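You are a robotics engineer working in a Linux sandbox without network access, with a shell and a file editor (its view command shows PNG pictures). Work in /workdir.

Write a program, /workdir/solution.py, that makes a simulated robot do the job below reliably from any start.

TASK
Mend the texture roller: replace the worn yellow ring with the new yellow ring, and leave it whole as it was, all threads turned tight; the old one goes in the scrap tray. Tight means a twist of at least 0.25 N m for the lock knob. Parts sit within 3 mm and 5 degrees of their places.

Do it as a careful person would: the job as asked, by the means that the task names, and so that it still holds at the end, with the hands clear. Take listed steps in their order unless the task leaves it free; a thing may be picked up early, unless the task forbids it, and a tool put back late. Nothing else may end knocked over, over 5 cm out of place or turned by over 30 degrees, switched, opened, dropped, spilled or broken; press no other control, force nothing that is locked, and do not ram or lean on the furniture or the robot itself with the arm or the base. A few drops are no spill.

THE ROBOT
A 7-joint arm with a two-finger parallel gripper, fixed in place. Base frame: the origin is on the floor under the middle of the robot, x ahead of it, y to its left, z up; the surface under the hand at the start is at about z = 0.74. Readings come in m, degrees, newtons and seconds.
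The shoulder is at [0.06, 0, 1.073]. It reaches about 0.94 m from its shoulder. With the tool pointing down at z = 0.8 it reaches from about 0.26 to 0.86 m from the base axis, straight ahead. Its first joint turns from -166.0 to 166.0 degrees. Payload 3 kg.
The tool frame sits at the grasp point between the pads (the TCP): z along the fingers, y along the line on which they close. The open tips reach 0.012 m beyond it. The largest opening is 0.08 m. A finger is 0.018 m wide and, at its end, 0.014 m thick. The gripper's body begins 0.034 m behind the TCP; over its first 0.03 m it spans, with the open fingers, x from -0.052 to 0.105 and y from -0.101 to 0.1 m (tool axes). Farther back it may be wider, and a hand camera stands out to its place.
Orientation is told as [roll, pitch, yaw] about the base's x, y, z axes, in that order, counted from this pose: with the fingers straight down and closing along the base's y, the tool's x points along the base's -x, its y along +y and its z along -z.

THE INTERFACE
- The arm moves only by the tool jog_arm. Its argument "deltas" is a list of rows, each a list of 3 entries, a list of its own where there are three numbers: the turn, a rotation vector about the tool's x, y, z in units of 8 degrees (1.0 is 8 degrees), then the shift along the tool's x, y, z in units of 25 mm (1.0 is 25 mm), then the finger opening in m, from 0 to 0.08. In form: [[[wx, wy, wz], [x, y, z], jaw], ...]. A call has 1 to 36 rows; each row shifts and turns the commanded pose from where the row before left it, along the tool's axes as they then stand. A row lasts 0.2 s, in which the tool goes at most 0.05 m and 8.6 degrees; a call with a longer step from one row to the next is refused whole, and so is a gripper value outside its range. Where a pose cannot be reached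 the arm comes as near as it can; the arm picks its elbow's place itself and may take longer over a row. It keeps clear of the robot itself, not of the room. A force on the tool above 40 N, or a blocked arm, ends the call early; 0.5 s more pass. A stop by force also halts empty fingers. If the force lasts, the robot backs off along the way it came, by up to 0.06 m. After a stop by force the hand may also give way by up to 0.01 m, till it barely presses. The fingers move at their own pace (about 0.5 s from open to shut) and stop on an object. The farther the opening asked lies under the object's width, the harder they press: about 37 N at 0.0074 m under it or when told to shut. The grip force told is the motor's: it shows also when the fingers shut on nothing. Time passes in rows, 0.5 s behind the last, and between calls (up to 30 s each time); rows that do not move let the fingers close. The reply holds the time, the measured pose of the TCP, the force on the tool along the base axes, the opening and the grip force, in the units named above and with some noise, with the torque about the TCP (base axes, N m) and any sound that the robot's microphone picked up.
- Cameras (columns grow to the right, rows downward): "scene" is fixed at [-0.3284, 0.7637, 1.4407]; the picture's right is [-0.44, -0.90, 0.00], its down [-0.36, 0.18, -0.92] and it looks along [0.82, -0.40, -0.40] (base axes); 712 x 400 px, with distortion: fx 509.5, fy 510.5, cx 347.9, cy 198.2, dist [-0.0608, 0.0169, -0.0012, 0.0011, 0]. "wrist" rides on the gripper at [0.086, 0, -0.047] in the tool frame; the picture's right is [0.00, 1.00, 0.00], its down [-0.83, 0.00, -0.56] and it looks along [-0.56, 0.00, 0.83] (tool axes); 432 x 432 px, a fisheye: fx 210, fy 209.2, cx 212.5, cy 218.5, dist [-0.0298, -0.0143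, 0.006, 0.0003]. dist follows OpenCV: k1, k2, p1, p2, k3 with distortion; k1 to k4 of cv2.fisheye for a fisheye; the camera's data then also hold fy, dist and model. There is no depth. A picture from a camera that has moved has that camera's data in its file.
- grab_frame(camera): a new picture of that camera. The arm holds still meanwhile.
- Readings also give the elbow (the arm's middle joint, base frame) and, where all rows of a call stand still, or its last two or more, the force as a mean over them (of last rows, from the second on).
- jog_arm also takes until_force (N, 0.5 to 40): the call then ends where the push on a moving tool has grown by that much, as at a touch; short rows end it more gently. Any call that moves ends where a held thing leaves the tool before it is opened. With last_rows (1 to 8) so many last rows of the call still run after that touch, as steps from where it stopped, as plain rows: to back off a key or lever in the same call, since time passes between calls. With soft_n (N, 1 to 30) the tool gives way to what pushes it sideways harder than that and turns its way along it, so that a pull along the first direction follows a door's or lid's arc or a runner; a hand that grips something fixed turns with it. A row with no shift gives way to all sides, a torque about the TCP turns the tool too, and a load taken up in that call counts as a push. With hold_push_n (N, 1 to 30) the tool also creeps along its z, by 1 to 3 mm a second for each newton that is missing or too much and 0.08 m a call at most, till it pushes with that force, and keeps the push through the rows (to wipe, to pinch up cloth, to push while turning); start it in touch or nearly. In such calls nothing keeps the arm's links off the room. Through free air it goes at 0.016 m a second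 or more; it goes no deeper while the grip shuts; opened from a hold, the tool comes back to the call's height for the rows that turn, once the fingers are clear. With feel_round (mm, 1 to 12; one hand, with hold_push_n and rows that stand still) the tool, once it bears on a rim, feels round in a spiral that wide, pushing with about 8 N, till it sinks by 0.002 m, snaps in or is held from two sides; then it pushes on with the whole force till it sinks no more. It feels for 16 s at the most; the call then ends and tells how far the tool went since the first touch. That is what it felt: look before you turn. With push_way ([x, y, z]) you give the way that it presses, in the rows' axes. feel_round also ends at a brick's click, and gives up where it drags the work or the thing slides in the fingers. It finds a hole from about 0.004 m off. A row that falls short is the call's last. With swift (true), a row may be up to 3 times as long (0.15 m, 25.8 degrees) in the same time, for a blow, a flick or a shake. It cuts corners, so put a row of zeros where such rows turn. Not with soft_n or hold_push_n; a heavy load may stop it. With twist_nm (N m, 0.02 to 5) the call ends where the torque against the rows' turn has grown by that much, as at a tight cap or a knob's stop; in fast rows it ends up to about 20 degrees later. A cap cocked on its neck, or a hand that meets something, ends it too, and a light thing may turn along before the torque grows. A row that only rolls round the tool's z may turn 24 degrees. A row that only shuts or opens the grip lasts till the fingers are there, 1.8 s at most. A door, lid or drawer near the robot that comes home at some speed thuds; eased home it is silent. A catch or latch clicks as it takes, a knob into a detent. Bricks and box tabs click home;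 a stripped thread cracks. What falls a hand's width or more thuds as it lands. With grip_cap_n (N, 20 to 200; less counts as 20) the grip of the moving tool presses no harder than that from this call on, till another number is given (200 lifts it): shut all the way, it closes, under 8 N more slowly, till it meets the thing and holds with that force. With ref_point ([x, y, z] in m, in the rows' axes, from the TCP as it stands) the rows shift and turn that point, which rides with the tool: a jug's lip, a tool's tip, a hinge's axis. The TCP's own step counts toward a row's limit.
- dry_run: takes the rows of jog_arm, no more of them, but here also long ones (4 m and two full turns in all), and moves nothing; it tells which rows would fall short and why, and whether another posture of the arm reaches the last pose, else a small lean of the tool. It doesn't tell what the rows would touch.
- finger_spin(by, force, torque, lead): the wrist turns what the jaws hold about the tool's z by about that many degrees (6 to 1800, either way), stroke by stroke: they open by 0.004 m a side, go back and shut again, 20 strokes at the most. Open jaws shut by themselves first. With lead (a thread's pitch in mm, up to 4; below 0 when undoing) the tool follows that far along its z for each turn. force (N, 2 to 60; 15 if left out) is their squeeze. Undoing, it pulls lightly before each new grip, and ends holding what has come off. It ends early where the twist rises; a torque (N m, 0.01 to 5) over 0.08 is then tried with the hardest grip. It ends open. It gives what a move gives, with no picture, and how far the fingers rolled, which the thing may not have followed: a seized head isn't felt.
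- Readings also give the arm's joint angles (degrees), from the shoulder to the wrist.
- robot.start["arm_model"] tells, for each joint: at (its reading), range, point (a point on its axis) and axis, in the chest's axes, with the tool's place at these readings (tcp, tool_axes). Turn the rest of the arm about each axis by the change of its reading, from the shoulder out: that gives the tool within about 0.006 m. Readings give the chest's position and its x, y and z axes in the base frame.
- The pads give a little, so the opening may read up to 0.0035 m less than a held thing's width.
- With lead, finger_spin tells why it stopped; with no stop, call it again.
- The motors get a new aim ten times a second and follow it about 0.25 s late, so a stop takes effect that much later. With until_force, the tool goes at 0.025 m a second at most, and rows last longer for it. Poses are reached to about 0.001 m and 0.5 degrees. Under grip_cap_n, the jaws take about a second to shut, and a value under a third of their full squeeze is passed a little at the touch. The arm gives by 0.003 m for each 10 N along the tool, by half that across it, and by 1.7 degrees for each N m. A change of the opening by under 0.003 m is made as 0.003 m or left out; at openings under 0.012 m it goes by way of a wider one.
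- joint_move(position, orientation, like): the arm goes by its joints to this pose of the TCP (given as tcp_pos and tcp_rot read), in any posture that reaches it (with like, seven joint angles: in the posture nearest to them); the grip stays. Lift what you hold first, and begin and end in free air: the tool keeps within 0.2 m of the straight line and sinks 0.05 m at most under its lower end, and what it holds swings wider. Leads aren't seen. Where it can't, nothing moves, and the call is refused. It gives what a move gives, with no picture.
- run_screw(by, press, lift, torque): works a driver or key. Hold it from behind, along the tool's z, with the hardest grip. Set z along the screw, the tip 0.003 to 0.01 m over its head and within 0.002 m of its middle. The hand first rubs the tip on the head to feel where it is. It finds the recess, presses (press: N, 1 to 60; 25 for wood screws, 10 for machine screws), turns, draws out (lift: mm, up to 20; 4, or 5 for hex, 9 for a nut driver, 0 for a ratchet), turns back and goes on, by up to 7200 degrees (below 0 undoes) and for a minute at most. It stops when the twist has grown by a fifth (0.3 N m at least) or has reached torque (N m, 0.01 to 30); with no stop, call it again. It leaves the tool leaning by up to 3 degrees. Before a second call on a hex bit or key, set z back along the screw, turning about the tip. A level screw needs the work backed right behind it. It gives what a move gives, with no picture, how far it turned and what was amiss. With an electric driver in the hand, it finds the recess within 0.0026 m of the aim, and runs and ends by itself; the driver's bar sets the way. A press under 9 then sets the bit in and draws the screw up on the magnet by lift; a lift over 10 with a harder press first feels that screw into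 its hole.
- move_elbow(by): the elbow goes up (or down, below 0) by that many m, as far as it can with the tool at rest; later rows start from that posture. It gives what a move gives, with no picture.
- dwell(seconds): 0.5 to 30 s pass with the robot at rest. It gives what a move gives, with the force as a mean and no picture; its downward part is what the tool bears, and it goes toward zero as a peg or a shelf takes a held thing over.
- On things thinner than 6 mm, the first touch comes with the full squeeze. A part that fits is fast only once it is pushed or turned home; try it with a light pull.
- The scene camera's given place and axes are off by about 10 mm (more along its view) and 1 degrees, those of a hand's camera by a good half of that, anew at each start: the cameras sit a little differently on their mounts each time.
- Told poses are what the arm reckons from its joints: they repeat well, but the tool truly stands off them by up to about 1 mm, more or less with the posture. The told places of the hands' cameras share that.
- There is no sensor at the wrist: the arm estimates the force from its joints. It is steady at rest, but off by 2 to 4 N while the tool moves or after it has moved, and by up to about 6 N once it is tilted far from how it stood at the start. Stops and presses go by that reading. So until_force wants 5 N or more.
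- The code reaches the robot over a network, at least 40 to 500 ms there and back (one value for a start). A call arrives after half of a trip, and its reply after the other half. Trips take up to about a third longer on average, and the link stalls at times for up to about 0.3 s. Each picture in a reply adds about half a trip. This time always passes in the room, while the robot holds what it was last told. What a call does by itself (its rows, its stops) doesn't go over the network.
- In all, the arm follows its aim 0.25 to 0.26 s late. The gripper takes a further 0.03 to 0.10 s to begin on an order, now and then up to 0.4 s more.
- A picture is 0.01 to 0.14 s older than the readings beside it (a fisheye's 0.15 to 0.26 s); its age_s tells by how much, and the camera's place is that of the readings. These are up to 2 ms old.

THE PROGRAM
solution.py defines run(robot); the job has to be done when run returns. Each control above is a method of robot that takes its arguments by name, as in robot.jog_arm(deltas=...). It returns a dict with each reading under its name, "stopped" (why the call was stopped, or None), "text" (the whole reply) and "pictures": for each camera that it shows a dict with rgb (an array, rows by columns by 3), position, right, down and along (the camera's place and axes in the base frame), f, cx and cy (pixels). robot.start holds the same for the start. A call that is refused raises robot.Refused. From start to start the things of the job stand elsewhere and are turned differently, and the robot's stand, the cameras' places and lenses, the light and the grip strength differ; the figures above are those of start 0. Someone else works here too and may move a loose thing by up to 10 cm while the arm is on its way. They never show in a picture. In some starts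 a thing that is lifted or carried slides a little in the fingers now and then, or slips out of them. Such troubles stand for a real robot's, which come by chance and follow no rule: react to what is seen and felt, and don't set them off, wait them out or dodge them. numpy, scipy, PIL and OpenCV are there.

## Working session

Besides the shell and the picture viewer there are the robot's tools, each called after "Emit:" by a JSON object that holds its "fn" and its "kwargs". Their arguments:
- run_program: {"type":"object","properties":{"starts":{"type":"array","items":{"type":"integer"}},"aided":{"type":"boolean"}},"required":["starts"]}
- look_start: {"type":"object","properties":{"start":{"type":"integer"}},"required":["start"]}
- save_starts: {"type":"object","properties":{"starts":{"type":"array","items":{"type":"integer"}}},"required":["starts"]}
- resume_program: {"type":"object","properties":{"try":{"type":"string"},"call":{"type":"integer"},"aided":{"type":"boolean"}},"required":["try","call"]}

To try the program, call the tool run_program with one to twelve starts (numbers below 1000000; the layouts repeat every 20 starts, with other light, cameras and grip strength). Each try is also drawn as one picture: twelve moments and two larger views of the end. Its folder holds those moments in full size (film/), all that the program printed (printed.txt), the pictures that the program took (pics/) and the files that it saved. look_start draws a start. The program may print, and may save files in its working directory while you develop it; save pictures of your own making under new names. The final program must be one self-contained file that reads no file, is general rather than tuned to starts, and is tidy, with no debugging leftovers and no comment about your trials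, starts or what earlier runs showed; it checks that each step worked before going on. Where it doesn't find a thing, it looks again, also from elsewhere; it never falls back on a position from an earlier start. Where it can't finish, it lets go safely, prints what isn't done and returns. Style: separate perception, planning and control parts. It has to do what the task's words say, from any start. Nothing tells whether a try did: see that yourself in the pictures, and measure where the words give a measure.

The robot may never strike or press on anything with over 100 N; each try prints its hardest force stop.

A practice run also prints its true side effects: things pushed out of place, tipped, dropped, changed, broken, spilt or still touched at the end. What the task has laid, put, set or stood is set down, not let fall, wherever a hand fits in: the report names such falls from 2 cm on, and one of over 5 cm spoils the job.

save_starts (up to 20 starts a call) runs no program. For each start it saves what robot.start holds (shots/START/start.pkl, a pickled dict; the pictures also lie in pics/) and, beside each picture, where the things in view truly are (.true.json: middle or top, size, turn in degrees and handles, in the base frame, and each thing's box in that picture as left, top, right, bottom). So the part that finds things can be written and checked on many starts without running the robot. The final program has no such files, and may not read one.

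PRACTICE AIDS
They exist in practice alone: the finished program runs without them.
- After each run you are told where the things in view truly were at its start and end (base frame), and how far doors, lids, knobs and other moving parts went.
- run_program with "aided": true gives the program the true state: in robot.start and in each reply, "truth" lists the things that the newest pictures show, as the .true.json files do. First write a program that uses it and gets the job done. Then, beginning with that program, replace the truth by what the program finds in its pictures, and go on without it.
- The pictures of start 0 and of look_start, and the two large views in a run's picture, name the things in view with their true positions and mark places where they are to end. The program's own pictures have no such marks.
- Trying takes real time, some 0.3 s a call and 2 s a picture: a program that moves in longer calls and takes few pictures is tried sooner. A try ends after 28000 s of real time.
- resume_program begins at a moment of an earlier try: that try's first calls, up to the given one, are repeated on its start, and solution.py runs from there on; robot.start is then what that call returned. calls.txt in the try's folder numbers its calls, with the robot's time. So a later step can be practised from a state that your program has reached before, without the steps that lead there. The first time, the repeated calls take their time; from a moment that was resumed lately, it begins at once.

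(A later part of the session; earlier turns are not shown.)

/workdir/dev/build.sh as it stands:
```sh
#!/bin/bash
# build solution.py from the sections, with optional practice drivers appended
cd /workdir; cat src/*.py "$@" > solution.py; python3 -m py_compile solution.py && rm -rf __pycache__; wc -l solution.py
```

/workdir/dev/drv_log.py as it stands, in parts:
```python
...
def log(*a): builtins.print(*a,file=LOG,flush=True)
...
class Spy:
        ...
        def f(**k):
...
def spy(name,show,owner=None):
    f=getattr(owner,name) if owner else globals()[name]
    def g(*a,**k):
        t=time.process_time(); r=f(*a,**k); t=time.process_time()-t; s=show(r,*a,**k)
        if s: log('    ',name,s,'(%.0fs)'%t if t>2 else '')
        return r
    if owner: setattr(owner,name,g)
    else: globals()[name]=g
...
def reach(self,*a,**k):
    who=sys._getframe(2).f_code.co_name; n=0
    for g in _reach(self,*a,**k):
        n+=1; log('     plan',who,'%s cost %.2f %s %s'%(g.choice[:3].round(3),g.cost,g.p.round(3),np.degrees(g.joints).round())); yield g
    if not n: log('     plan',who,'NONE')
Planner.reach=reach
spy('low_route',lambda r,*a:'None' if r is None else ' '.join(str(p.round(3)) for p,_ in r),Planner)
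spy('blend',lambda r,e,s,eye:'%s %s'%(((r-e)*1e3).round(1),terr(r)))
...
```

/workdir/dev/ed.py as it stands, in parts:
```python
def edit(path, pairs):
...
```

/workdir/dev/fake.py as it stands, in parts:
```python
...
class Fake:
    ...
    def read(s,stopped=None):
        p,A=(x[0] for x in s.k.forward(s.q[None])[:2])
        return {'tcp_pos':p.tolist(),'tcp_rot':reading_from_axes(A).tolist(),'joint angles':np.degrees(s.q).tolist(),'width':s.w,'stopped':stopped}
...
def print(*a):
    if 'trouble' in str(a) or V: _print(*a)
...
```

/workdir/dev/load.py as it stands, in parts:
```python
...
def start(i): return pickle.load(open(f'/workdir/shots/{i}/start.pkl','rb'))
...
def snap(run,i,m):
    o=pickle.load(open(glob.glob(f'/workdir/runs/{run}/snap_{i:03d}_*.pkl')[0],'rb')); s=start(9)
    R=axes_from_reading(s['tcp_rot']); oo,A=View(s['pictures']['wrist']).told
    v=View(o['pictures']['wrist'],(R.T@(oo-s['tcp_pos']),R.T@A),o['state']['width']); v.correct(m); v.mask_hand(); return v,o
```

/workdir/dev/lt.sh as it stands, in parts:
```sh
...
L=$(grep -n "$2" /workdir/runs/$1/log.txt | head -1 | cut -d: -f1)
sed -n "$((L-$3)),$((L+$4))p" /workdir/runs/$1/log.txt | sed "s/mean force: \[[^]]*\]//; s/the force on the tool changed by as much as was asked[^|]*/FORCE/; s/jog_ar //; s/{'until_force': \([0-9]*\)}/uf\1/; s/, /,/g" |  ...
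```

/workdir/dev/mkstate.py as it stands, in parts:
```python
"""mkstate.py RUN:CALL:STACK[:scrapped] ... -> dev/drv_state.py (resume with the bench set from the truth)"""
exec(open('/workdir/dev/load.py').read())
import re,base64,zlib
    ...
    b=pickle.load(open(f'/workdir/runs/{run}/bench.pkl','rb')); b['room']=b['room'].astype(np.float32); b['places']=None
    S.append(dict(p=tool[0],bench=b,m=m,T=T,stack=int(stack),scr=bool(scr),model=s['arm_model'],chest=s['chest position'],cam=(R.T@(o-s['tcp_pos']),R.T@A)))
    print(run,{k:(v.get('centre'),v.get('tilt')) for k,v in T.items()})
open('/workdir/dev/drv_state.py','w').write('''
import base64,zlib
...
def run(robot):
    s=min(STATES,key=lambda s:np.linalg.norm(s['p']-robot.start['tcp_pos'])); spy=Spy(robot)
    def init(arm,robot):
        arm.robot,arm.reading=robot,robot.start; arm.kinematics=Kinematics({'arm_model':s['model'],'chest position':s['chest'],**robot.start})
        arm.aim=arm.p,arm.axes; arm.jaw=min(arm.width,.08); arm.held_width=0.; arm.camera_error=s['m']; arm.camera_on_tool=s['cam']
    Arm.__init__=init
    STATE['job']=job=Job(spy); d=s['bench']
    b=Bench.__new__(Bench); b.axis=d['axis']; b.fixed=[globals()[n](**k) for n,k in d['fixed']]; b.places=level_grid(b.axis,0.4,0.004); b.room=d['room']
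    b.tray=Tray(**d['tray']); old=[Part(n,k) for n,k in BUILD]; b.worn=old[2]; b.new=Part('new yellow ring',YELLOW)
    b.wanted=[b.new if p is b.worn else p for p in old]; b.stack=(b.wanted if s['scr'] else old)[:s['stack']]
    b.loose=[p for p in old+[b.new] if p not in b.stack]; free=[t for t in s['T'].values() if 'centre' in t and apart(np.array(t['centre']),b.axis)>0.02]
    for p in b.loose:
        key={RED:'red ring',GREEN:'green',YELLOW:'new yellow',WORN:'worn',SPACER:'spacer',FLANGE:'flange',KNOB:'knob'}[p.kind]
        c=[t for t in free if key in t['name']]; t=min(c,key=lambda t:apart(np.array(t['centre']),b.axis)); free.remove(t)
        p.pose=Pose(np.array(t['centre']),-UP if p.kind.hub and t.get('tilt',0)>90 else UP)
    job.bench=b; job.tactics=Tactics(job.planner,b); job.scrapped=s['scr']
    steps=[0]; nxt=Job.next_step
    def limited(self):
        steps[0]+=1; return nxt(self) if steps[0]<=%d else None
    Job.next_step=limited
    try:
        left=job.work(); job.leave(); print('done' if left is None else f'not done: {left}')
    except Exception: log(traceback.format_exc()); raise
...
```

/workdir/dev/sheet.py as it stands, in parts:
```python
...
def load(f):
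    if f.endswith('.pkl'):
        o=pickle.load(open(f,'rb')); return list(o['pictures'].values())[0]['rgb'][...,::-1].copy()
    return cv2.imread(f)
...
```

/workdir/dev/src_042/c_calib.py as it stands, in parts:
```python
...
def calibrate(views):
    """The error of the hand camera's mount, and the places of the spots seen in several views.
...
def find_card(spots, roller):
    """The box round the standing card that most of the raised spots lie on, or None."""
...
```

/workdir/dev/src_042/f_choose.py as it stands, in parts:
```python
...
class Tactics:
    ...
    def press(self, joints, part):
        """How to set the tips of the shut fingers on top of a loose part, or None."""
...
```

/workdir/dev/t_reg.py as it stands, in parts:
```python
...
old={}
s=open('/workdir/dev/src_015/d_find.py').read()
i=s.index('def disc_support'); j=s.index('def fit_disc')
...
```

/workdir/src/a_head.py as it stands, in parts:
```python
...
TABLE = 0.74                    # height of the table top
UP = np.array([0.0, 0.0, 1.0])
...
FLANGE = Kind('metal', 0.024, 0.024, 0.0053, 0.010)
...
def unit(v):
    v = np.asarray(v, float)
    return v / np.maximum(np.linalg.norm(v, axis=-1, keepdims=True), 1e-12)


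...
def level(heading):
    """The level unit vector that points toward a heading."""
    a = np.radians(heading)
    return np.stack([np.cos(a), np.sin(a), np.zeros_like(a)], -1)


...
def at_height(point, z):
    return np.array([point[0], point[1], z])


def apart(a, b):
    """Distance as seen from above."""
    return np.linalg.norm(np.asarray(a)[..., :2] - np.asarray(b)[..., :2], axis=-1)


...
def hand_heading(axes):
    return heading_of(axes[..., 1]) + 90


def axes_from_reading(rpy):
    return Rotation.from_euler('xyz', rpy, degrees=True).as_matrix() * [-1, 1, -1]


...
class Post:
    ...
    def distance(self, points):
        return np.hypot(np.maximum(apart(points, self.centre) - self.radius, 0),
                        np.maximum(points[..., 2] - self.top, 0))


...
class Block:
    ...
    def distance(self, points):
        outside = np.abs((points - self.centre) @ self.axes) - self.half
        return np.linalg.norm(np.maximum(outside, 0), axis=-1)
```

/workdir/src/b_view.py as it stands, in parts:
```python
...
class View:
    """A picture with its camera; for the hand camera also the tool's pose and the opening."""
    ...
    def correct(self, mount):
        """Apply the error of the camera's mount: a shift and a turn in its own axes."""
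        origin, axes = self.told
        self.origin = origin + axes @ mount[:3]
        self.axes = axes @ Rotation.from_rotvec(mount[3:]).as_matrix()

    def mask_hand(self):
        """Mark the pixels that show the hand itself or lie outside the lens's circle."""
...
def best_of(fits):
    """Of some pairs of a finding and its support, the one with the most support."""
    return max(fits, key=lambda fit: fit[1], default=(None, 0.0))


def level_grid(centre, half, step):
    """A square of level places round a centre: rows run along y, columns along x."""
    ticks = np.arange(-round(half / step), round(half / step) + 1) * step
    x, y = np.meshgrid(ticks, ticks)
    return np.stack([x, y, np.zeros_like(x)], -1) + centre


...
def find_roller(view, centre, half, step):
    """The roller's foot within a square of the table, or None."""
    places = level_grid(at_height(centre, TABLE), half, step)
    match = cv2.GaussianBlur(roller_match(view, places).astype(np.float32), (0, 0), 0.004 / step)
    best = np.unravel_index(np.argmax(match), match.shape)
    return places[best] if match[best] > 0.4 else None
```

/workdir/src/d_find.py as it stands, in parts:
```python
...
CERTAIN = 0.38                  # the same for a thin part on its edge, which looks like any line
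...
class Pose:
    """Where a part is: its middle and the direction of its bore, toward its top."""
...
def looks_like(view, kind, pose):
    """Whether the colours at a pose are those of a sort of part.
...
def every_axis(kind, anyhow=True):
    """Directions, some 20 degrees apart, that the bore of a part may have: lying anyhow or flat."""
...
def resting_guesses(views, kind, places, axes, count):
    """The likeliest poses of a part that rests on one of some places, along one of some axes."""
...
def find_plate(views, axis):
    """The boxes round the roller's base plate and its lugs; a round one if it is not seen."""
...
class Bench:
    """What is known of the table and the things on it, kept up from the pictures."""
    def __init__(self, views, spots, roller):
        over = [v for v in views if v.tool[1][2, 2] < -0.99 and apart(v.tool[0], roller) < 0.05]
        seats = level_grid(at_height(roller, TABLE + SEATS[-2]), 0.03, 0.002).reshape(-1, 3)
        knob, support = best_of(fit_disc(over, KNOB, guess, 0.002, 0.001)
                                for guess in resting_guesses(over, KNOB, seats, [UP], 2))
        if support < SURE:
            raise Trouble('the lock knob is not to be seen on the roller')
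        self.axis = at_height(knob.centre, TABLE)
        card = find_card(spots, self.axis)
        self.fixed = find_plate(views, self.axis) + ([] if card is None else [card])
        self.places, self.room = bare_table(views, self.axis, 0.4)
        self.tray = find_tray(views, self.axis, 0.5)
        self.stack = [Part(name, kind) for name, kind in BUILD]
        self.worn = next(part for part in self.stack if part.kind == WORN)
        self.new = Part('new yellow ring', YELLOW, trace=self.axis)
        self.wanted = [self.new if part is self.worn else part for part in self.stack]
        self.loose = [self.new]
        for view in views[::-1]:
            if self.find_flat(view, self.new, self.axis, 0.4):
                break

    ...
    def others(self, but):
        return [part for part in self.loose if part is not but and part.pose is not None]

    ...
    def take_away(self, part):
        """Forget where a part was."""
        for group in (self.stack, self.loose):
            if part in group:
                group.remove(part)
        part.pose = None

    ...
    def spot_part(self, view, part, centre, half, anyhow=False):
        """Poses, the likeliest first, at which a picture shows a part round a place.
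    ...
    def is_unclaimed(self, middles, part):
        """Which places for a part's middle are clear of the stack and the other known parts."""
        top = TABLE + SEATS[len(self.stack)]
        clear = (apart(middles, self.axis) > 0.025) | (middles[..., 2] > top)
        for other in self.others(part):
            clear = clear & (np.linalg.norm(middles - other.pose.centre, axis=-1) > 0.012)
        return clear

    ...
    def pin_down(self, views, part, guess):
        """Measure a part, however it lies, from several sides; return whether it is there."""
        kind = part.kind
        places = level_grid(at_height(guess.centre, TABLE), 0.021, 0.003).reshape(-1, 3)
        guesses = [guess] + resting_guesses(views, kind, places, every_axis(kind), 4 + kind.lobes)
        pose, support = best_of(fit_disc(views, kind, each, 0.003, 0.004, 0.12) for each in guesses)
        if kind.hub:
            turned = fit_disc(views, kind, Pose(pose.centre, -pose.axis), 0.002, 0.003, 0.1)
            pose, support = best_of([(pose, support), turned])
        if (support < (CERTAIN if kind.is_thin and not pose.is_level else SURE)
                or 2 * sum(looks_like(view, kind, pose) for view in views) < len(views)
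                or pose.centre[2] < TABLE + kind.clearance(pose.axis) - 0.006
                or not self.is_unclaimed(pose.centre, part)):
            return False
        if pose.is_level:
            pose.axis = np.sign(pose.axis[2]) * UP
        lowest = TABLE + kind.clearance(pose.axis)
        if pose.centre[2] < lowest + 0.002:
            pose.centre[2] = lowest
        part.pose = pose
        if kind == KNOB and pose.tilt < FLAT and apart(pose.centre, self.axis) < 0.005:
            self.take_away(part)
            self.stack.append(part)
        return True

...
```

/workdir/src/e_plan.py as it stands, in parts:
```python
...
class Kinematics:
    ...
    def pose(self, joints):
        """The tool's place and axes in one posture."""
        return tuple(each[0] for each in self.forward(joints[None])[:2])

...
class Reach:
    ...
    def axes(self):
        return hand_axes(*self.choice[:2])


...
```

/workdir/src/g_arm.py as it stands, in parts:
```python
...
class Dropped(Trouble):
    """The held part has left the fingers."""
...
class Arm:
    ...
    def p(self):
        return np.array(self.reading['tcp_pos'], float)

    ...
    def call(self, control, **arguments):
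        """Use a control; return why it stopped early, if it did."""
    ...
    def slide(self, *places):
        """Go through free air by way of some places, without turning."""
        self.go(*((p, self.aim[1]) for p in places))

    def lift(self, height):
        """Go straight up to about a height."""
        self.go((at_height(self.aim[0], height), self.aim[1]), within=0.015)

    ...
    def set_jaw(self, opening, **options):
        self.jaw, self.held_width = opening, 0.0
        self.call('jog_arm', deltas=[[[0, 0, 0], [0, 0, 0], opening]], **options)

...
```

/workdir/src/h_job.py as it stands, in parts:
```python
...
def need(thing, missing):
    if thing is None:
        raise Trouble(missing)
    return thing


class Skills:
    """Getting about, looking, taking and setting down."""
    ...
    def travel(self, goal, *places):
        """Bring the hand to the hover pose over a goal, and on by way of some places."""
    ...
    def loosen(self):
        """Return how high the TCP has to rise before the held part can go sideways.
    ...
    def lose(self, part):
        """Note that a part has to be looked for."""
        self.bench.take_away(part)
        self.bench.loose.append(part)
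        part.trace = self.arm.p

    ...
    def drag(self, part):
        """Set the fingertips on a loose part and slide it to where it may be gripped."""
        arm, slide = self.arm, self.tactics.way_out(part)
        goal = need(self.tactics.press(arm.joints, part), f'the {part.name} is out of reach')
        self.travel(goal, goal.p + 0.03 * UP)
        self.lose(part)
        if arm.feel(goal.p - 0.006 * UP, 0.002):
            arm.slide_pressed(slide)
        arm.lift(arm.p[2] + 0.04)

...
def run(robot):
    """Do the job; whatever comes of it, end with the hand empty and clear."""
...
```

View /workdir/view/z.png

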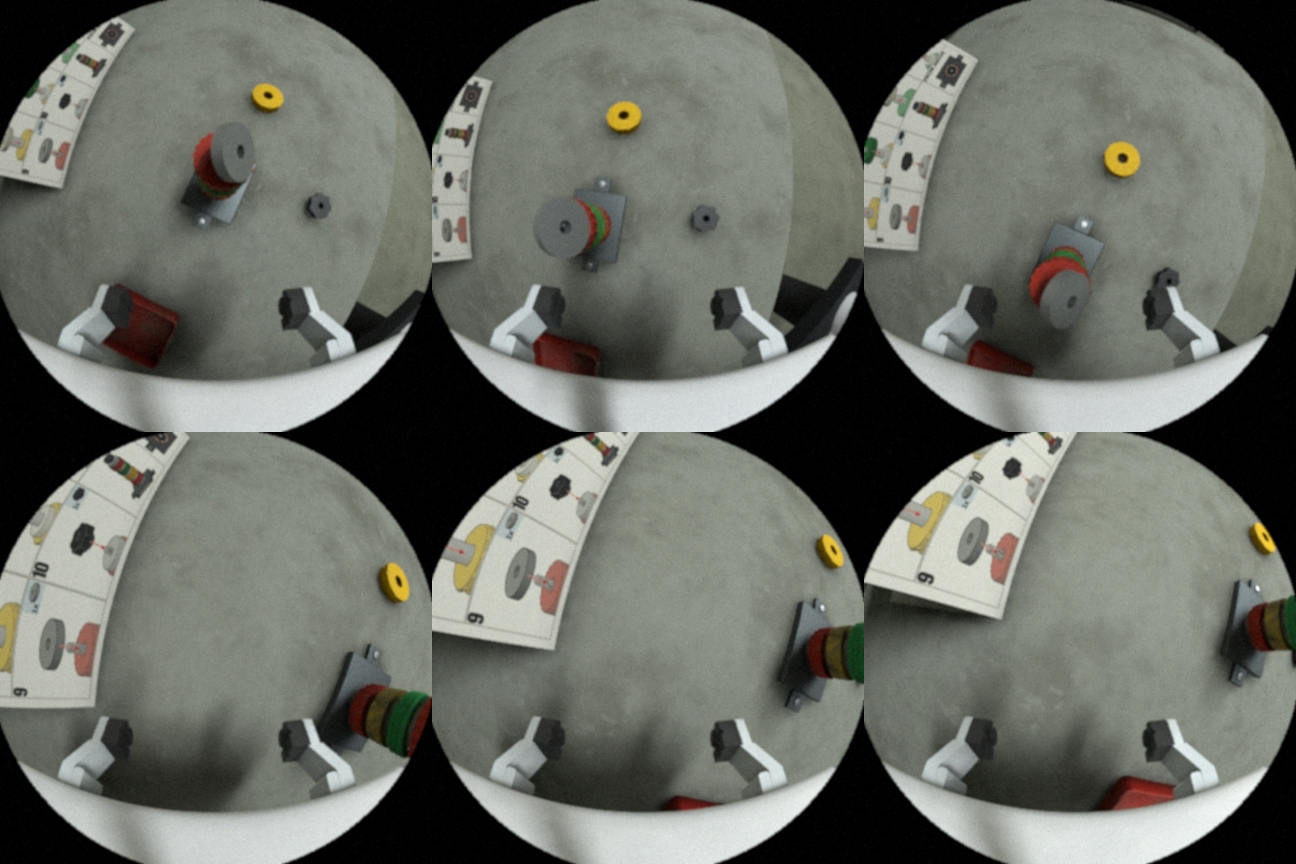

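View /workdir/runs/043_start516/film.png

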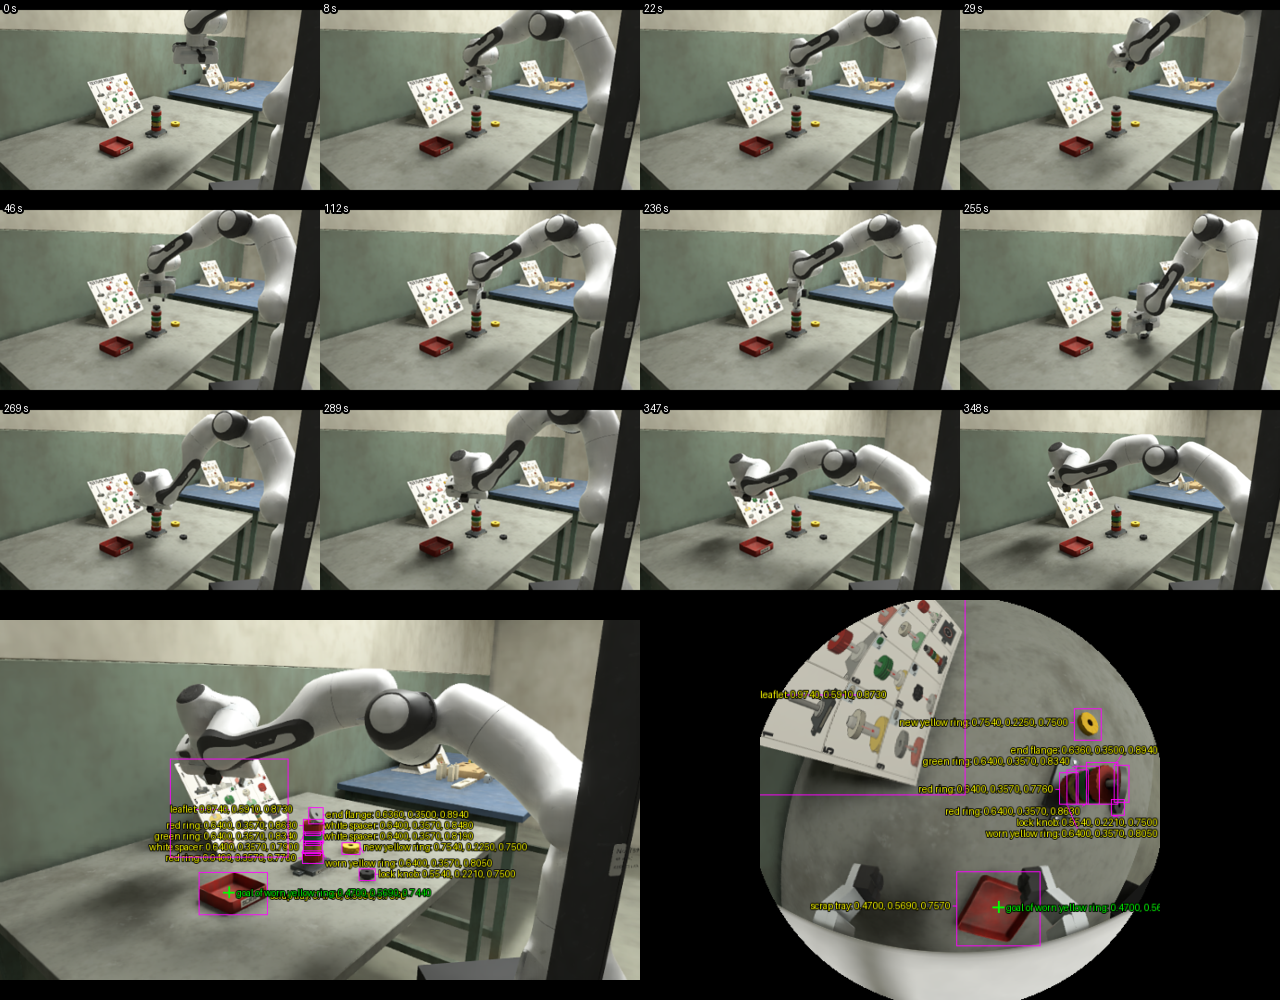

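```bash
cd /workdir; ls runs/043_start516/pics | grep png | tr '\n' ' '; cat runs/043_start516/pics/063_wrist.json; cat > dev/replay.py <<'EOF'
"""offline views from a clean run's pics/"""
exec(open('/workdir/dev/load.py').read())
import os
def pic_view(run,name,mount=None,opening=0.08):
    j=json.load(open(f'/workdir/runs/{run}/pics/{name}.json')); j=dict(j); j['rgb']=cv2.imread(f'/workdir/runs/{run}/pics/{name}.png')[...,::-1]
    s=start(int(run.split('start')[1])%20); R=axes_from_reading(s['tcp_rot']); o,A=View(s['pictures']['wrist']).told
    v=View(j,(R.T@(o-s['tcp_pos']),R.T@A),opening); v.correct(np.zeros(6) if mount is None else mount); v.mask_hand(); return v
def replay(run):
    names=[os.path.basename(f)[:-4] for f in sorted(glob.glob(f'/workdir/runs/{run}/pics/*wrist.png'))]
    names=[n for n in names if not n.startswith('000')]
    V=[pic_view(run,n) for n in names[:7]]; m,spots=calibrate(V)
    for v in V: v.mask_hand()
    r=find_roller(V[0],np.zeros(3),1.0,0.005)
    return names,m,Bench(V,spots,find_roller(V[0],r,0.05,0.001))
EOF
```

```text
000_scene.png 000_wrist.png 003_wrist.png 007_wrist.png 011_wrist.png 014_wrist.png 018_wrist.png 021_wrist.png 025_wrist.png 040_wrist.png 048_wrist.png 059_wrist.png 063_wrist.png 066_wrist.png 069_wrist.png 073_wrist.png 077_wrist.png 081_wrist.png {"position": [0.5888, 0.3919, 1.0462], "right": [-0.3561, -0.9345, -0.0007], "down": [-0.9344, 0.3561, -0.0101], "along": [0.0096, -0.0029, -0.9999], "f": 210.0, "cx": 212.5, "cy": 218.5, "fy": 209.2, "dist": [-0.0298, -0.0143, 0.006, 0.0003], "model": "fisheye", "age_s": 0.177}
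```

```bash
cd /workdir; cat > /tmp/t.py <<'EOF'
exec(open('/workdir/dev/replay.py').read())
run='043_start516'
names,m,b=replay(run); print(b.axis)
knob=b.stack[-1]; fl=b.stack[-2]; b.take_away(knob); b.take_away(fl); b.loose+= [knob,fl]; knob.pose=Pose(np.array([.554,.221,.75]),UP)
pickle.dump((m,b.axis),open('/tmp/m516.pkl','wb'))
v=pic_view(run,'059_wrist',m)
G=[]
for anyhow in (False,True):
    P=b.spot_part(v,fl,v.origin,0.35,anyhow); print(anyhow,[(p.centre,round(p.tilt)) for p in P]); G+=P[:3]
f0=fit_disc
def fit_disc(views,kind,pose,*a):
    r=f0(views,kind,pose,*a); print('   fit',pose.centre,round(pose.tilt),'->',r[0].centre,round(r[0].tilt),'%.2f'%r[1],[bool(looks_like(v,kind,r[0])) for v in views]); return r
V=[pic_view(run,n+'_wrist',m) for n in ('063','066','069')]
print(b.pin_down(V,fl,G[0]),fl.pose); fl.pose=None
fit_disc(V,FLANGE,Pose(np.array([.636,.35,.894]),unit([-.4,-.7,.8])),0.002,0.002,0.1)
V2=[pic_view(run,n+'_wrist',m) for n in ('073','077','081')]
print(b.pin_down(V2,fl,G[1]),fl.pose)
EOF
python3 /tmp/t.py; python3 - <<'EOF'
import cv2
cv2.imwrite('/workdir/view/z.png',cv2.resize(cv2.imread('/workdir/runs/043_start516/pics/059_wrist.png'),None,fx=2,fy=2,interpolation=cv2.INTER_CUBIC))
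EOF
```

```text
[0.6388 0.3579 0.74  ]
False [(array([0.6349, 0.3499, 0.887 ]), 0), (array([0.6325, 0.3483, 0.896 ]), 0), (array([0.637 , 0.3499, 0.878 ]), 0), (array([0.6295, 0.3463, 0.905 ]), 0)]
True [(array([0.792 , 0.5941, 0.7678]), 58), (array([0.793 , 0.5955, 0.7659]), 58), (array([0.636 , 0.3511, 0.8827]), 33), (array([0.636 , 0.351 , 0.8836]), 34), (array([0.6352, 0.3504, 0.8869]), 24), (array([0.797 , 0.6006, 0.76  ]), 32), (array([0.6348, 0.3501, 0.8886]), 24)]
   fit [0.6349 0.3499 0.887 ] 0 -> [0.6339 0.3507 0.8948] 46 0.36 [True, True, True]
False None
   fit [0.636 0.35  0.894] 45 -> [0.6345 0.3512 0.894 ] 51 0.47 [True, True, True]
   fit [0.6325 0.3483 0.896 ] 0 -> [0.6366 0.3468 0.8934] 25 0.00 [False, False, False]
   fit [0.6355 0.3663 0.7605] 45 -> [0.6392 0.3643 0.7612] 33 0.30 [False, False, False]
   fit [0.6355 0.3543 0.7538] 23 -> [0.6381 0.3624 0.7591] 33 0.29 [False, False, False]
   fit [0.6355 0.3633 0.7605] 45 -> [0.6389 0.3638 0.7607] 33 0.30 [False, False, False]
   fit [0.6355 0.3573 0.7538] 23 -> [0.6385 0.363  0.7598] 33 0.29 [False, False, False]
False None
```

View /workdir/view/z.png

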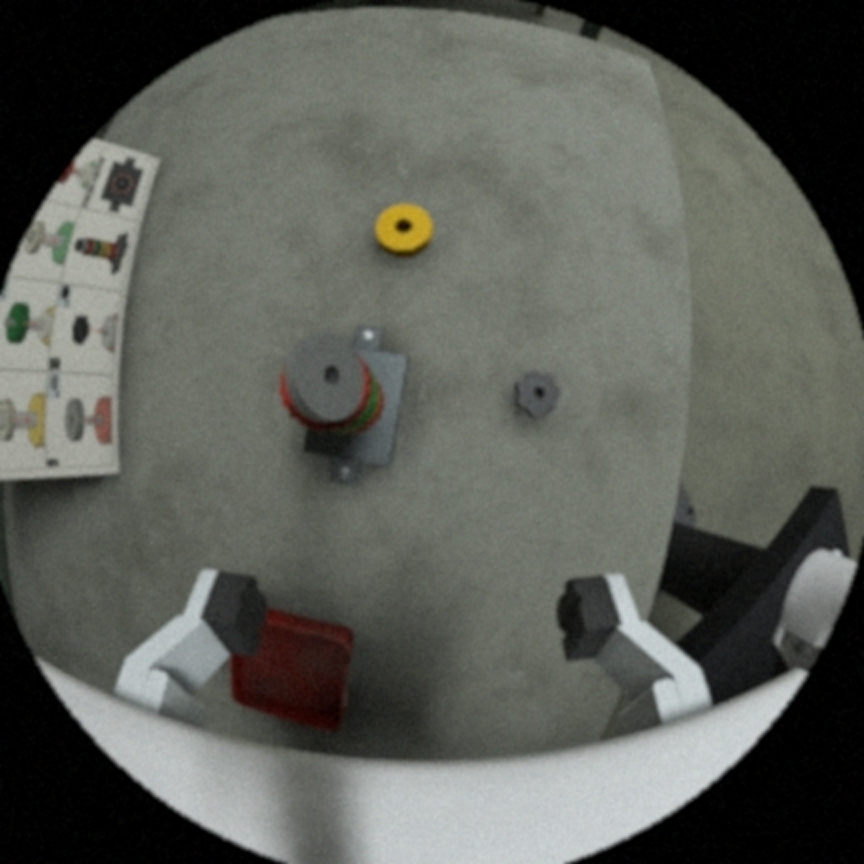

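```bash
cd /workdir; cat > /tmp/e5.py <<'EOF'
exec(open('/workdir/dev/ed.py').read())
edit('d_find.py',[('''        card = find_card(spots, self.axis)
        self.fixed = find_plate(views, self.axis) + ([] if card is None else [card])
''','''        self.card = find_card(spots, self.axis)
        self.fixed = find_plate(views, self.axis) + ([] if self.card is None else [self.card])
'''),('''        """Which places for a part's middle are clear of the stack and the other known parts."""
''','''        """Which places for a part's middle are clear of the stack and the other known parts,
        and of the card with its drawings of them."""
'''),('''        for other in self.others(part):
            clear = clear &''','''        if self.card is not None:
            clear = clear & (self.card.distance(middles) > 0.004)
        for other in self.others(part):
            clear = clear &'''),
(('''        places = level_grid(at_height(guess.centre, TABLE), 0.021, 0.003).reshape(-1, 3)
''','''        if (support < (CERTAIN'''),'''        floors = np.unique(np.maximum(guess.centre[2] - np.array([0.01, 0.02, np.inf]), TABLE))
        places = np.reshape([level_grid(at_height(guess.centre, z), 0.021, 0.003) for z in floors],
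                            (-1, 3))
        guesses = [guess] + resting_guesses(views, kind, places, every_axis(kind), 4 + kind.lobes)
        rough, _ = best_of(fit_disc(views, kind, each, 0.003, 0.004, 0.12) for each in guesses)
        pose, support = best_of(
            fit_disc(views, kind, Pose(rough.centre, up * rough.axis), 0.002, 0.003, 0.1)
            for up in ((1, -1) if kind.hub else (1,)))
''')])
edit('h_job.py',[('''        goal = need(self.tactics.press(arm.joints, part), f'the {part.name} is out of reach')
        self.travel(goal, goal.p + 0.03 * UP)
        self.lose(part)
''','''        goal = self.tactics.press(arm.joints, part)
        self.lose(part)
        self.travel(need(goal, f'the {part.name} is out of reach'), goal.p + 0.03 * UP)
''')])
EOF
python3 /tmp/e5.py; sed -i 's/^print(b.pin_down(V2.*//' /tmp/t.py; cat >> /tmp/t.py <<'EOF'
print(b.pin_down(V2,fl,Pose(np.array([0.792,0.5941,0.7678]),b.card.axes[:,2]*np.sign(b.card.axes[2,2]))),fl.pose)
EOF
time python3 /tmp/t.py
```

```text
[0.6388 0.3579 0.74  ]
False [(array([0.6349, 0.3499, 0.887 ]), 0), (array([0.6325, 0.3483, 0.896 ]), 0), (array([0.637 , 0.3499, 0.878 ]), 0), (array([0.6295, 0.3463, 0.905 ]), 0)]
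True [(array([0.636 , 0.3511, 0.8827]), 33), (array([0.636 , 0.351 , 0.8836]), 34), (array([0.6352, 0.3504, 0.8869]), 24), (array([0.6348, 0.3501, 0.8886]), 24), (array([0.5522, 0.232 , 0.771 ]), 65)]
   fit [0.6349 0.3499 0.887 ] 0 -> [0.6339 0.3507 0.8948] 46 0.36 [True, True, True]
   fit [0.6349 0.3499 0.8975] 45 -> [0.6345 0.3512 0.8939] 51 0.47 [True, True, True]
   fit [0.6349 0.3499 0.8975] 45 -> [0.6345 0.3512 0.894 ] 51 0.47 [True, True, True]
   fit [0.6349 0.3499 0.8908] 23 -> [0.6345 0.3512 0.8938] 51 0.46 [True, True, True]
   fit [0.6349 0.3499 0.8908] 23 -> [0.6345 0.3512 0.8938] 51 0.46 [True, True, True]
   fit [0.6345 0.3512 0.8939] 51 -> [0.6345 0.3512 0.8939] 51 0.47 [True, True, True]
True Pose(centre=array([0.6345, 0.3512, 0.8939]), axis=array([-0.3811, -0.6805,  0.6258]))
   fit [0.636 0.35  0.894] 45 -> [0.6345 0.3512 0.894 ] 51 0.47 [True, True, True]
   fit [0.792  0.5941 0.7678] 60 -> [0.796  0.5999 0.7615] 73 0.38 [True, True, True]
   fit [0.798  0.6001 0.7605] 45 -> [0.7964 0.5998 0.763 ] 44 0.33 [True, True, True]
   fit [0.795  0.6001 0.7641] 68 -> [0.7957 0.6002 0.7619] 74 0.39 [True, True, True]
   fit [0.798  0.6001 0.7641] 68 -> [0.7957 0.6001 0.7622] 73 0.39 [True, True, True]
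   fit [0.798  0.6001 0.764 ] 90 -> [0.7984 0.6003 0.7593] 73 0.36 [True, True, True]
   fit [0.7957 0.6002 0.7619] 74 -> [0.7957 0.6002 0.762 ] 74 0.39 [True, True, True]
False None
real	0m58.924s
user	0m59.184s
sys	0m1.010s
```

```bash
cd /workdir; sed -i "s/b.tray=Tray(\*\*d\['tray'\]); old=/b.card=b.fixed[-1] if getattr(b.fixed[-1],'half',[0,0])[1]>0.1 else None; b.tray=Tray(**d['tray']); old=/" dev/mkstate.py
python3 - <<'EOF'
s=open('/workdir/dev/drv_log.py').read()
s=s.replace("n+=1; log('     plan',who,'%s cost %.2f %s %s'%(g.choice[:3].round(3),g.cost,g.p.round(3),np.degrees(g.joints).round())); yield g",
"n+=1\n        if n<2: log('     plan',who,'%s cost %.2f %s %s'%(g.choice[:3].round(3),g.cost,g.p.round(3),np.degrees(g.joints).round()))\n        yield g")
s=s.replace("spy('low_route',lambda r,*a:'None' if r is None","spy('low_route',lambda r,*a:'' if r is None")
open('/workdir/dev/drv_log.py','w').write(s)
EOF
dev/build.sh dev/drv_log.py
```

```text
2162 solution.py
```

Emit:
{"fn": "run_program", "kwargs": {"starts": [516], "aided": true}}

```text
start 516: the program ran to its end; ended at 946 s after 281 calls; force stops 0; side effects: none; picture: runs/044_start516/film.png
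truly, at the start (base frame, m): red ring middle [0.64, 0.357, 0.776], turned -45.0 degrees; white spacer middle [0.64, 0.357, 0.79], turned -45.0 degrees; new yellow ring middle [0.754, 0.225, 0.75], turned -27.0 degrees; white spacer middle [0.64, 0.357, 0.819], turned -45.0 degrees; green ring middle [0.64, 0.357, 0.834], turned -45.0 degrees; white spacer middle [0.64, 0.357, 0.848], turned -45.0 degrees; red ring middle [0.64, 0.357, 0.863], turned -45.0 degrees; end flange middle [0.64, 0.357, 0.878], turned -45.0 degrees; lock knob middle [0.64, 0.357, 0.893], turned -45.0 degrees; worn yellow ring middle [0.64, 0.357, 0.805], turned -45.0 degrees; scrap tray top [0.47, 0.569, 0.744], turned -45.0 degrees
truly, at the end (base frame, m): red ring middle [0.64, 0.357, 0.776], turned -45.0 degrees; white spacer middle [0.64, 0.357, 0.79], turned -45.0 degrees; new yellow ring middle [0.64, 0.357, 0.805], turned 2.0 degrees; white spacer middle [0.64, 0.357, 0.819], turned -81.0 degrees; green ring middle [0.64, 0.358, 0.834], turned -15.0 degrees; white spacer middle [0.64, 0.357, 0.848], turned -48.0 degrees; red ring middle [0.64, 0.357, 0.863], turned -60.0 degrees; end flange middle [0.639, 0.358, 0.878], turned -44.0 degrees; lock knob middle [0.64, 0.357, 0.893], turned -88.0 degrees; worn yellow ring middle [0.47, 0.568, 0.754], turned -75.0 degrees; scrap tray top [0.47, 0.569, 0.744], turned -45.0 degrees; scrap tray middle [0.47, 0.569, 0.757], turned -45.0 degrees
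  the top spacer has slipped out of the fingers
done
```

```bash
cd /workdir; cat > dev/mkstate2.py <<'EOF'
"""state driver for 043_start516 from an offline replay"""
exec(open('/workdir/dev/replay.py').read())
import re,base64,zlib
names,m,b=replay('043_start516')
d=dict(axis=b.axis,fixed=[(type(f).__name__,f.__dict__) for f in b.fixed],places=None,room=b.room.astype(np.float32),tray=b.tray.__dict__)
s=start(16); R=axes_from_reading(s['tcp_rot']); o,A=View(s['pictures']['wrist']).told
T={'a':dict(name='lock knob',centre=[.554,.221,.75]),'b':dict(name='new yellow ring',centre=[.754,.225,.75])}
S=[dict(p=np.zeros(3),bench=d,m=m,T=T,stack=7,scr=False,model=s['arm_model'],chest=s['chest position'],cam=(R.T@(o-s['tcp_pos']),R.T@A))]
t=open('/workdir/dev/mkstate.py').read(); t=t[t.index("write('''")+9:t.rindex("'''%")]
t=t.replace("c=[t for t in free if key in t['name']]; ","c=[t for t in free if key in t['name']]\n        if not c: p.trace=job.arm.p; continue\n        ")
open('/workdir/dev/drv_state.py','w').write(t%(base64.b64encode(zlib.compress(pickle.dumps(S))).decode(),4))
EOF
python3 dev/mkstate2.py; dev/build.sh dev/drv_log.py dev/drv_state.py
```

```text
2190 solution.py
```

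Emit:
{"fn": "resume_program", "kwargs": {"try": "043_start516", "call": 47, "aided": true}}

```text
start 516: the program ran to its end; ended at 389 s after 53 calls; force stops 0; side effects: none; picture: runs/045_start516/film.png
truly, at the start (base frame, m): red ring middle [0.64, 0.357, 0.776], turned -45.0 degrees; white spacer middle [0.64, 0.357, 0.79], turned -45.0 degrees; new yellow ring middle [0.754, 0.225, 0.75], turned -27.0 degrees; white spacer middle [0.64, 0.357, 0.819], turned -45.0 degrees; green ring middle [0.64, 0.357, 0.834], turned -45.0 degrees; white spacer middle [0.64, 0.357, 0.848], turned -45.0 degrees; red ring middle [0.64, 0.357, 0.863], turned -45.0 degrees; end flange middle [0.64, 0.357, 0.878], turned -45.0 degrees; lock knob middle [0.64, 0.357, 0.893], turned -45.0 degrees; worn yellow ring middle [0.64, 0.357, 0.805], turned -45.0 degrees; scrap tray top [0.47, 0.569, 0.744], turned -45.0 degrees
truly, at the end (base frame, m): red ring middle [0.64, 0.357, 0.776], turned -45.0 degrees; white spacer middle [0.64, 0.357, 0.79], turned -45.0 degrees; new yellow ring middle [0.754, 0.225, 0.75], turned -27.0 degrees; white spacer middle [0.64, 0.357, 0.819], turned -45.0 degrees; green ring middle [0.64, 0.357, 0.834], turned -45.0 degrees; white spacer middle [0.64, 0.357, 0.848], turned -45.0 degrees; red ring middle [0.672, 0.101, 0.75], turned -85.0 degrees; end flange middle [0.481, 0.336, 0.745], turned -11.0 degrees; lock knob middle [0.554, 0.221, 0.75], turned -20.0 degrees; worn yellow ring middle [0.64, 0.357, 0.805], turned -45.0 degrees; scrap tray top [0.47, 0.569, 0.744], turned -45.0 degrees
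  the end flange has slipped out of the fingers
done
```

```bash
cd /workdir; grep -v "fit_disc pin" runs/045_start516/log.txt | sed "s/mean force: \[[^]]*\]//; s/the force on the tool changed by as much as was asked[^|]*/FORCE/; s/, /,/g" | cut -c1-190 | sed -n '14,50p'
```

```text
     plan looks_down [-35.943  35.      0.   ] cost 0.14 [0.659 0.361 0.959] [ 26.  30.  14.  97. -52.  55. -75.]
10 jog_ar 3  t296 [0.6596,0.3603,0.9593] [0.0,35.0,143.6] F [-2.3,0.2,-3.0] w 0.0799   
12 PICTURE [ 18.  32.  24.  96. -57.  58. -72.]
     pin_down end flange True [0.6347 0.3508 0.8939] tilt 52 end flange err [-1.3  0.8 -0.1] tilt 52 (7s)
-- call 12
## lay the end flange straight
     plan first [-120.375   -2.789    0.   ] cost 0.97 [0.635 0.351 0.898] [ 23.  32.   9. 100.  -5.  45. -25.]
13 jog_ar 15  t310 [0.6351,0.3504,0.9576] [0.3,-2.9,59.3] F [-0.4,0.3,-1.4] w 0.0722   
15 PICTURE [  7.  30.  28.  98. -15.  53. -19.]
16 jog_ar 15 {'until_force': 6} t316 [0.6349,0.3501,0.8979] [0.2,-2.9,59.4] F [-0.8,0.4,-0.2] w 0.0722   
17 jog_ar 1 {'grip_cap_n': 40} t317 [0.6348,0.3501,0.8976] [0.2,-2.9,59.4] F [-1.3,0.5,-0.3] w 0.0466   
18 jog_ar 4 {'until_force': 15} t318 [0.6353,0.3501,0.9157] [0.2,-2.9,59.4] F [-0.5,-0.4,-5.6] w 0.0466   
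     plan spots [284.268  46.      0.455] cost 0.63 [0.454 0.345 0.756] [ 38.  45.  16. 105. -48.  74. -20.]
     plan bring [284.39  45.  ] cost 0.86 [0.455 0.344 0.755] [ 37.  45.  16. 106. -48.  73. -20.]
     low_route [0.634 0.351 0.941] [0.494 0.346 0.941] [0.455 0.344 0.815] [0.455 0.344 0.815] 
19 jog_ar 14  t327 [0.4652,0.3446,0.8441] [-1.4,42.5,101.0] F [-2.0,1.7,-1.4] w 0.0 stopped in row 13: the held thing left the tool; the commanded pose is now the measured one heard: thud 
##   the end flange has slipped out of the fingers
-- call 19
## look for the end flange
     plan looks_down [-93.054  35.      0.   ] cost 0.25 [0.467 0.387 1.022] [ 56.  22.  -6.  95. -18.  92. -33.]
20 jog_ar 1  t328 [0.465,0.3446,0.8441] [-1.3,42.4,101.0] F [-2.1,1.7,-1.5] w 0.0651   
21 jog_ar 4  t330 [0.4648,0.3443,0.9398] [-1.3,42.3,101.1] F [-2.5,0.0,-2.5] w 0.0651   
22 jog_ar 4  t331 [0.4671,0.388,1.0223] [0.3,34.8,87.0] F [-0.5,1.6,-1.2] w 0.0799   
24 PICTURE [ 28.  25.  28.  94. -28.  96. -26.]
     fit_disc confirm black 0.42 moved [-0.7  0.9  0. ] tilt 0.0 lock knob err [-1.8  1.   0. ] tilt 0 
     spot_part end flange: ['[0.48   0.3361 0.745 ] tilt 0 end flange err [-1.   0.1 -0. ] tilt 0'] (3s)
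     plan looks_down [281.886  35.      0.   ] cost 0.19 [0.473 0.438 0.842] [ 38.  42.  20.  93. -39.  78. -27.]
25 jog_ar 8  t339 [0.4735,0.4373,0.8427] [0.2,34.9,101.7] F [-1.7,1.8,-1.4] w 0.0799   
27 PICTURE [ 34.  43.  25.  92. -41.  80. -26.]
     plan looks_down [-93.314  35.      0.   ] cost 0.20 [0.423 0.371 0.842] [ 28.  34.  26. 109. -33.  76. -14.]
28 jog_ar 4  t342 [0.4728,0.4378,0.9395] [0.3,34.7,101.8] F [-1.7,1.0,-1.1] w 0.0799   
29 jog_ar 7  t344 [0.4227,0.3705,0.8419] [-0.3,35.0,86.5] F [-1.5,0.4,-0.6] w 0.0799   
31 PICTURE [ 28.  34.  27. 109. -34.  76. -13.]
     plan looks_down [296.672  35.      0.   ] cost 0.21 [0.479 0.317 0.842] [ 26.  26.  21. 121. -50.  60. -35.]
32 jog_ar 4  t346 [0.4222,0.3707,0.9402] [-0.3,34.8,86.5] F [0.3,0.7,-2.0] w 0.0799   
33 jog_ar 9  t349 [0.4786,0.3174,0.8426] [-0.1,35.1,116.6] F [-1.6,-0.2,-1.1] w 0.0799   
35 PICTURE [ 22.  27.  25. 121. -52.  61. -34.]
```

```bash
cd /workdir; cat > dev/drv_stress2.py <<'EOF'

# ---- practice: drops on purpose, close to the spindle ----
RNG=None; INJ={'left':4,'last':-9,'n':0}
def let_fall(job,note):
    arm=job.arm; print('INJECT',note,job.hold.part.name,'at',(job.hold.pose(arm.p,arm.axes).centre-job.bench.axis).round(3))
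    w=arm.width; arm.set_jaw(min(0.08,w+0.014)); arm.call('dwell',seconds=1.5)
    raise Dropped('x')
_bring=Skills.bring
def bring(self,spots,short,height):
    INJ['n']+=1; arm=self.arm; bench=self.bench; off=apart(arm.p,bench.axis)<0.03
    if INJ['left']<=0 or INJ['n']-INJ['last']<2 or not(off or short==0.08) or RNG.random()>0.36: return _bring(self,spots,short,height)
    INJ['left']-=1; INJ['last']=INJ['n']
    if off:
        z=self.loosen(); arm.lift(z-RNG.uniform(0,0.015))
        arm.slide(arm.aim[0]+RNG.uniform(0.001,0.018)*level(hand_heading(arm.axes)+RNG.uniform(90,270))); let_fall(self,'off')
    spot,goal=_bring(self,spots,short,height)
    arm.slide(at_height(goal.p,arm.aim[0][2]-0.01)-RNG.uniform(0.001,0.018)*level(goal.choice[0])); let_fall(self,'on')
Skills.bring=bring
_run=run
def run(robot):
    global RNG
    RNG=np.random.default_rng(int(abs(robot.start['pictures']['scene']['position'][0])*1e5))
    _run(robot)
EOF
dev/build.sh dev/drv_log.py dev/drv_stress2.py
```

```text
2185 solution.py
```

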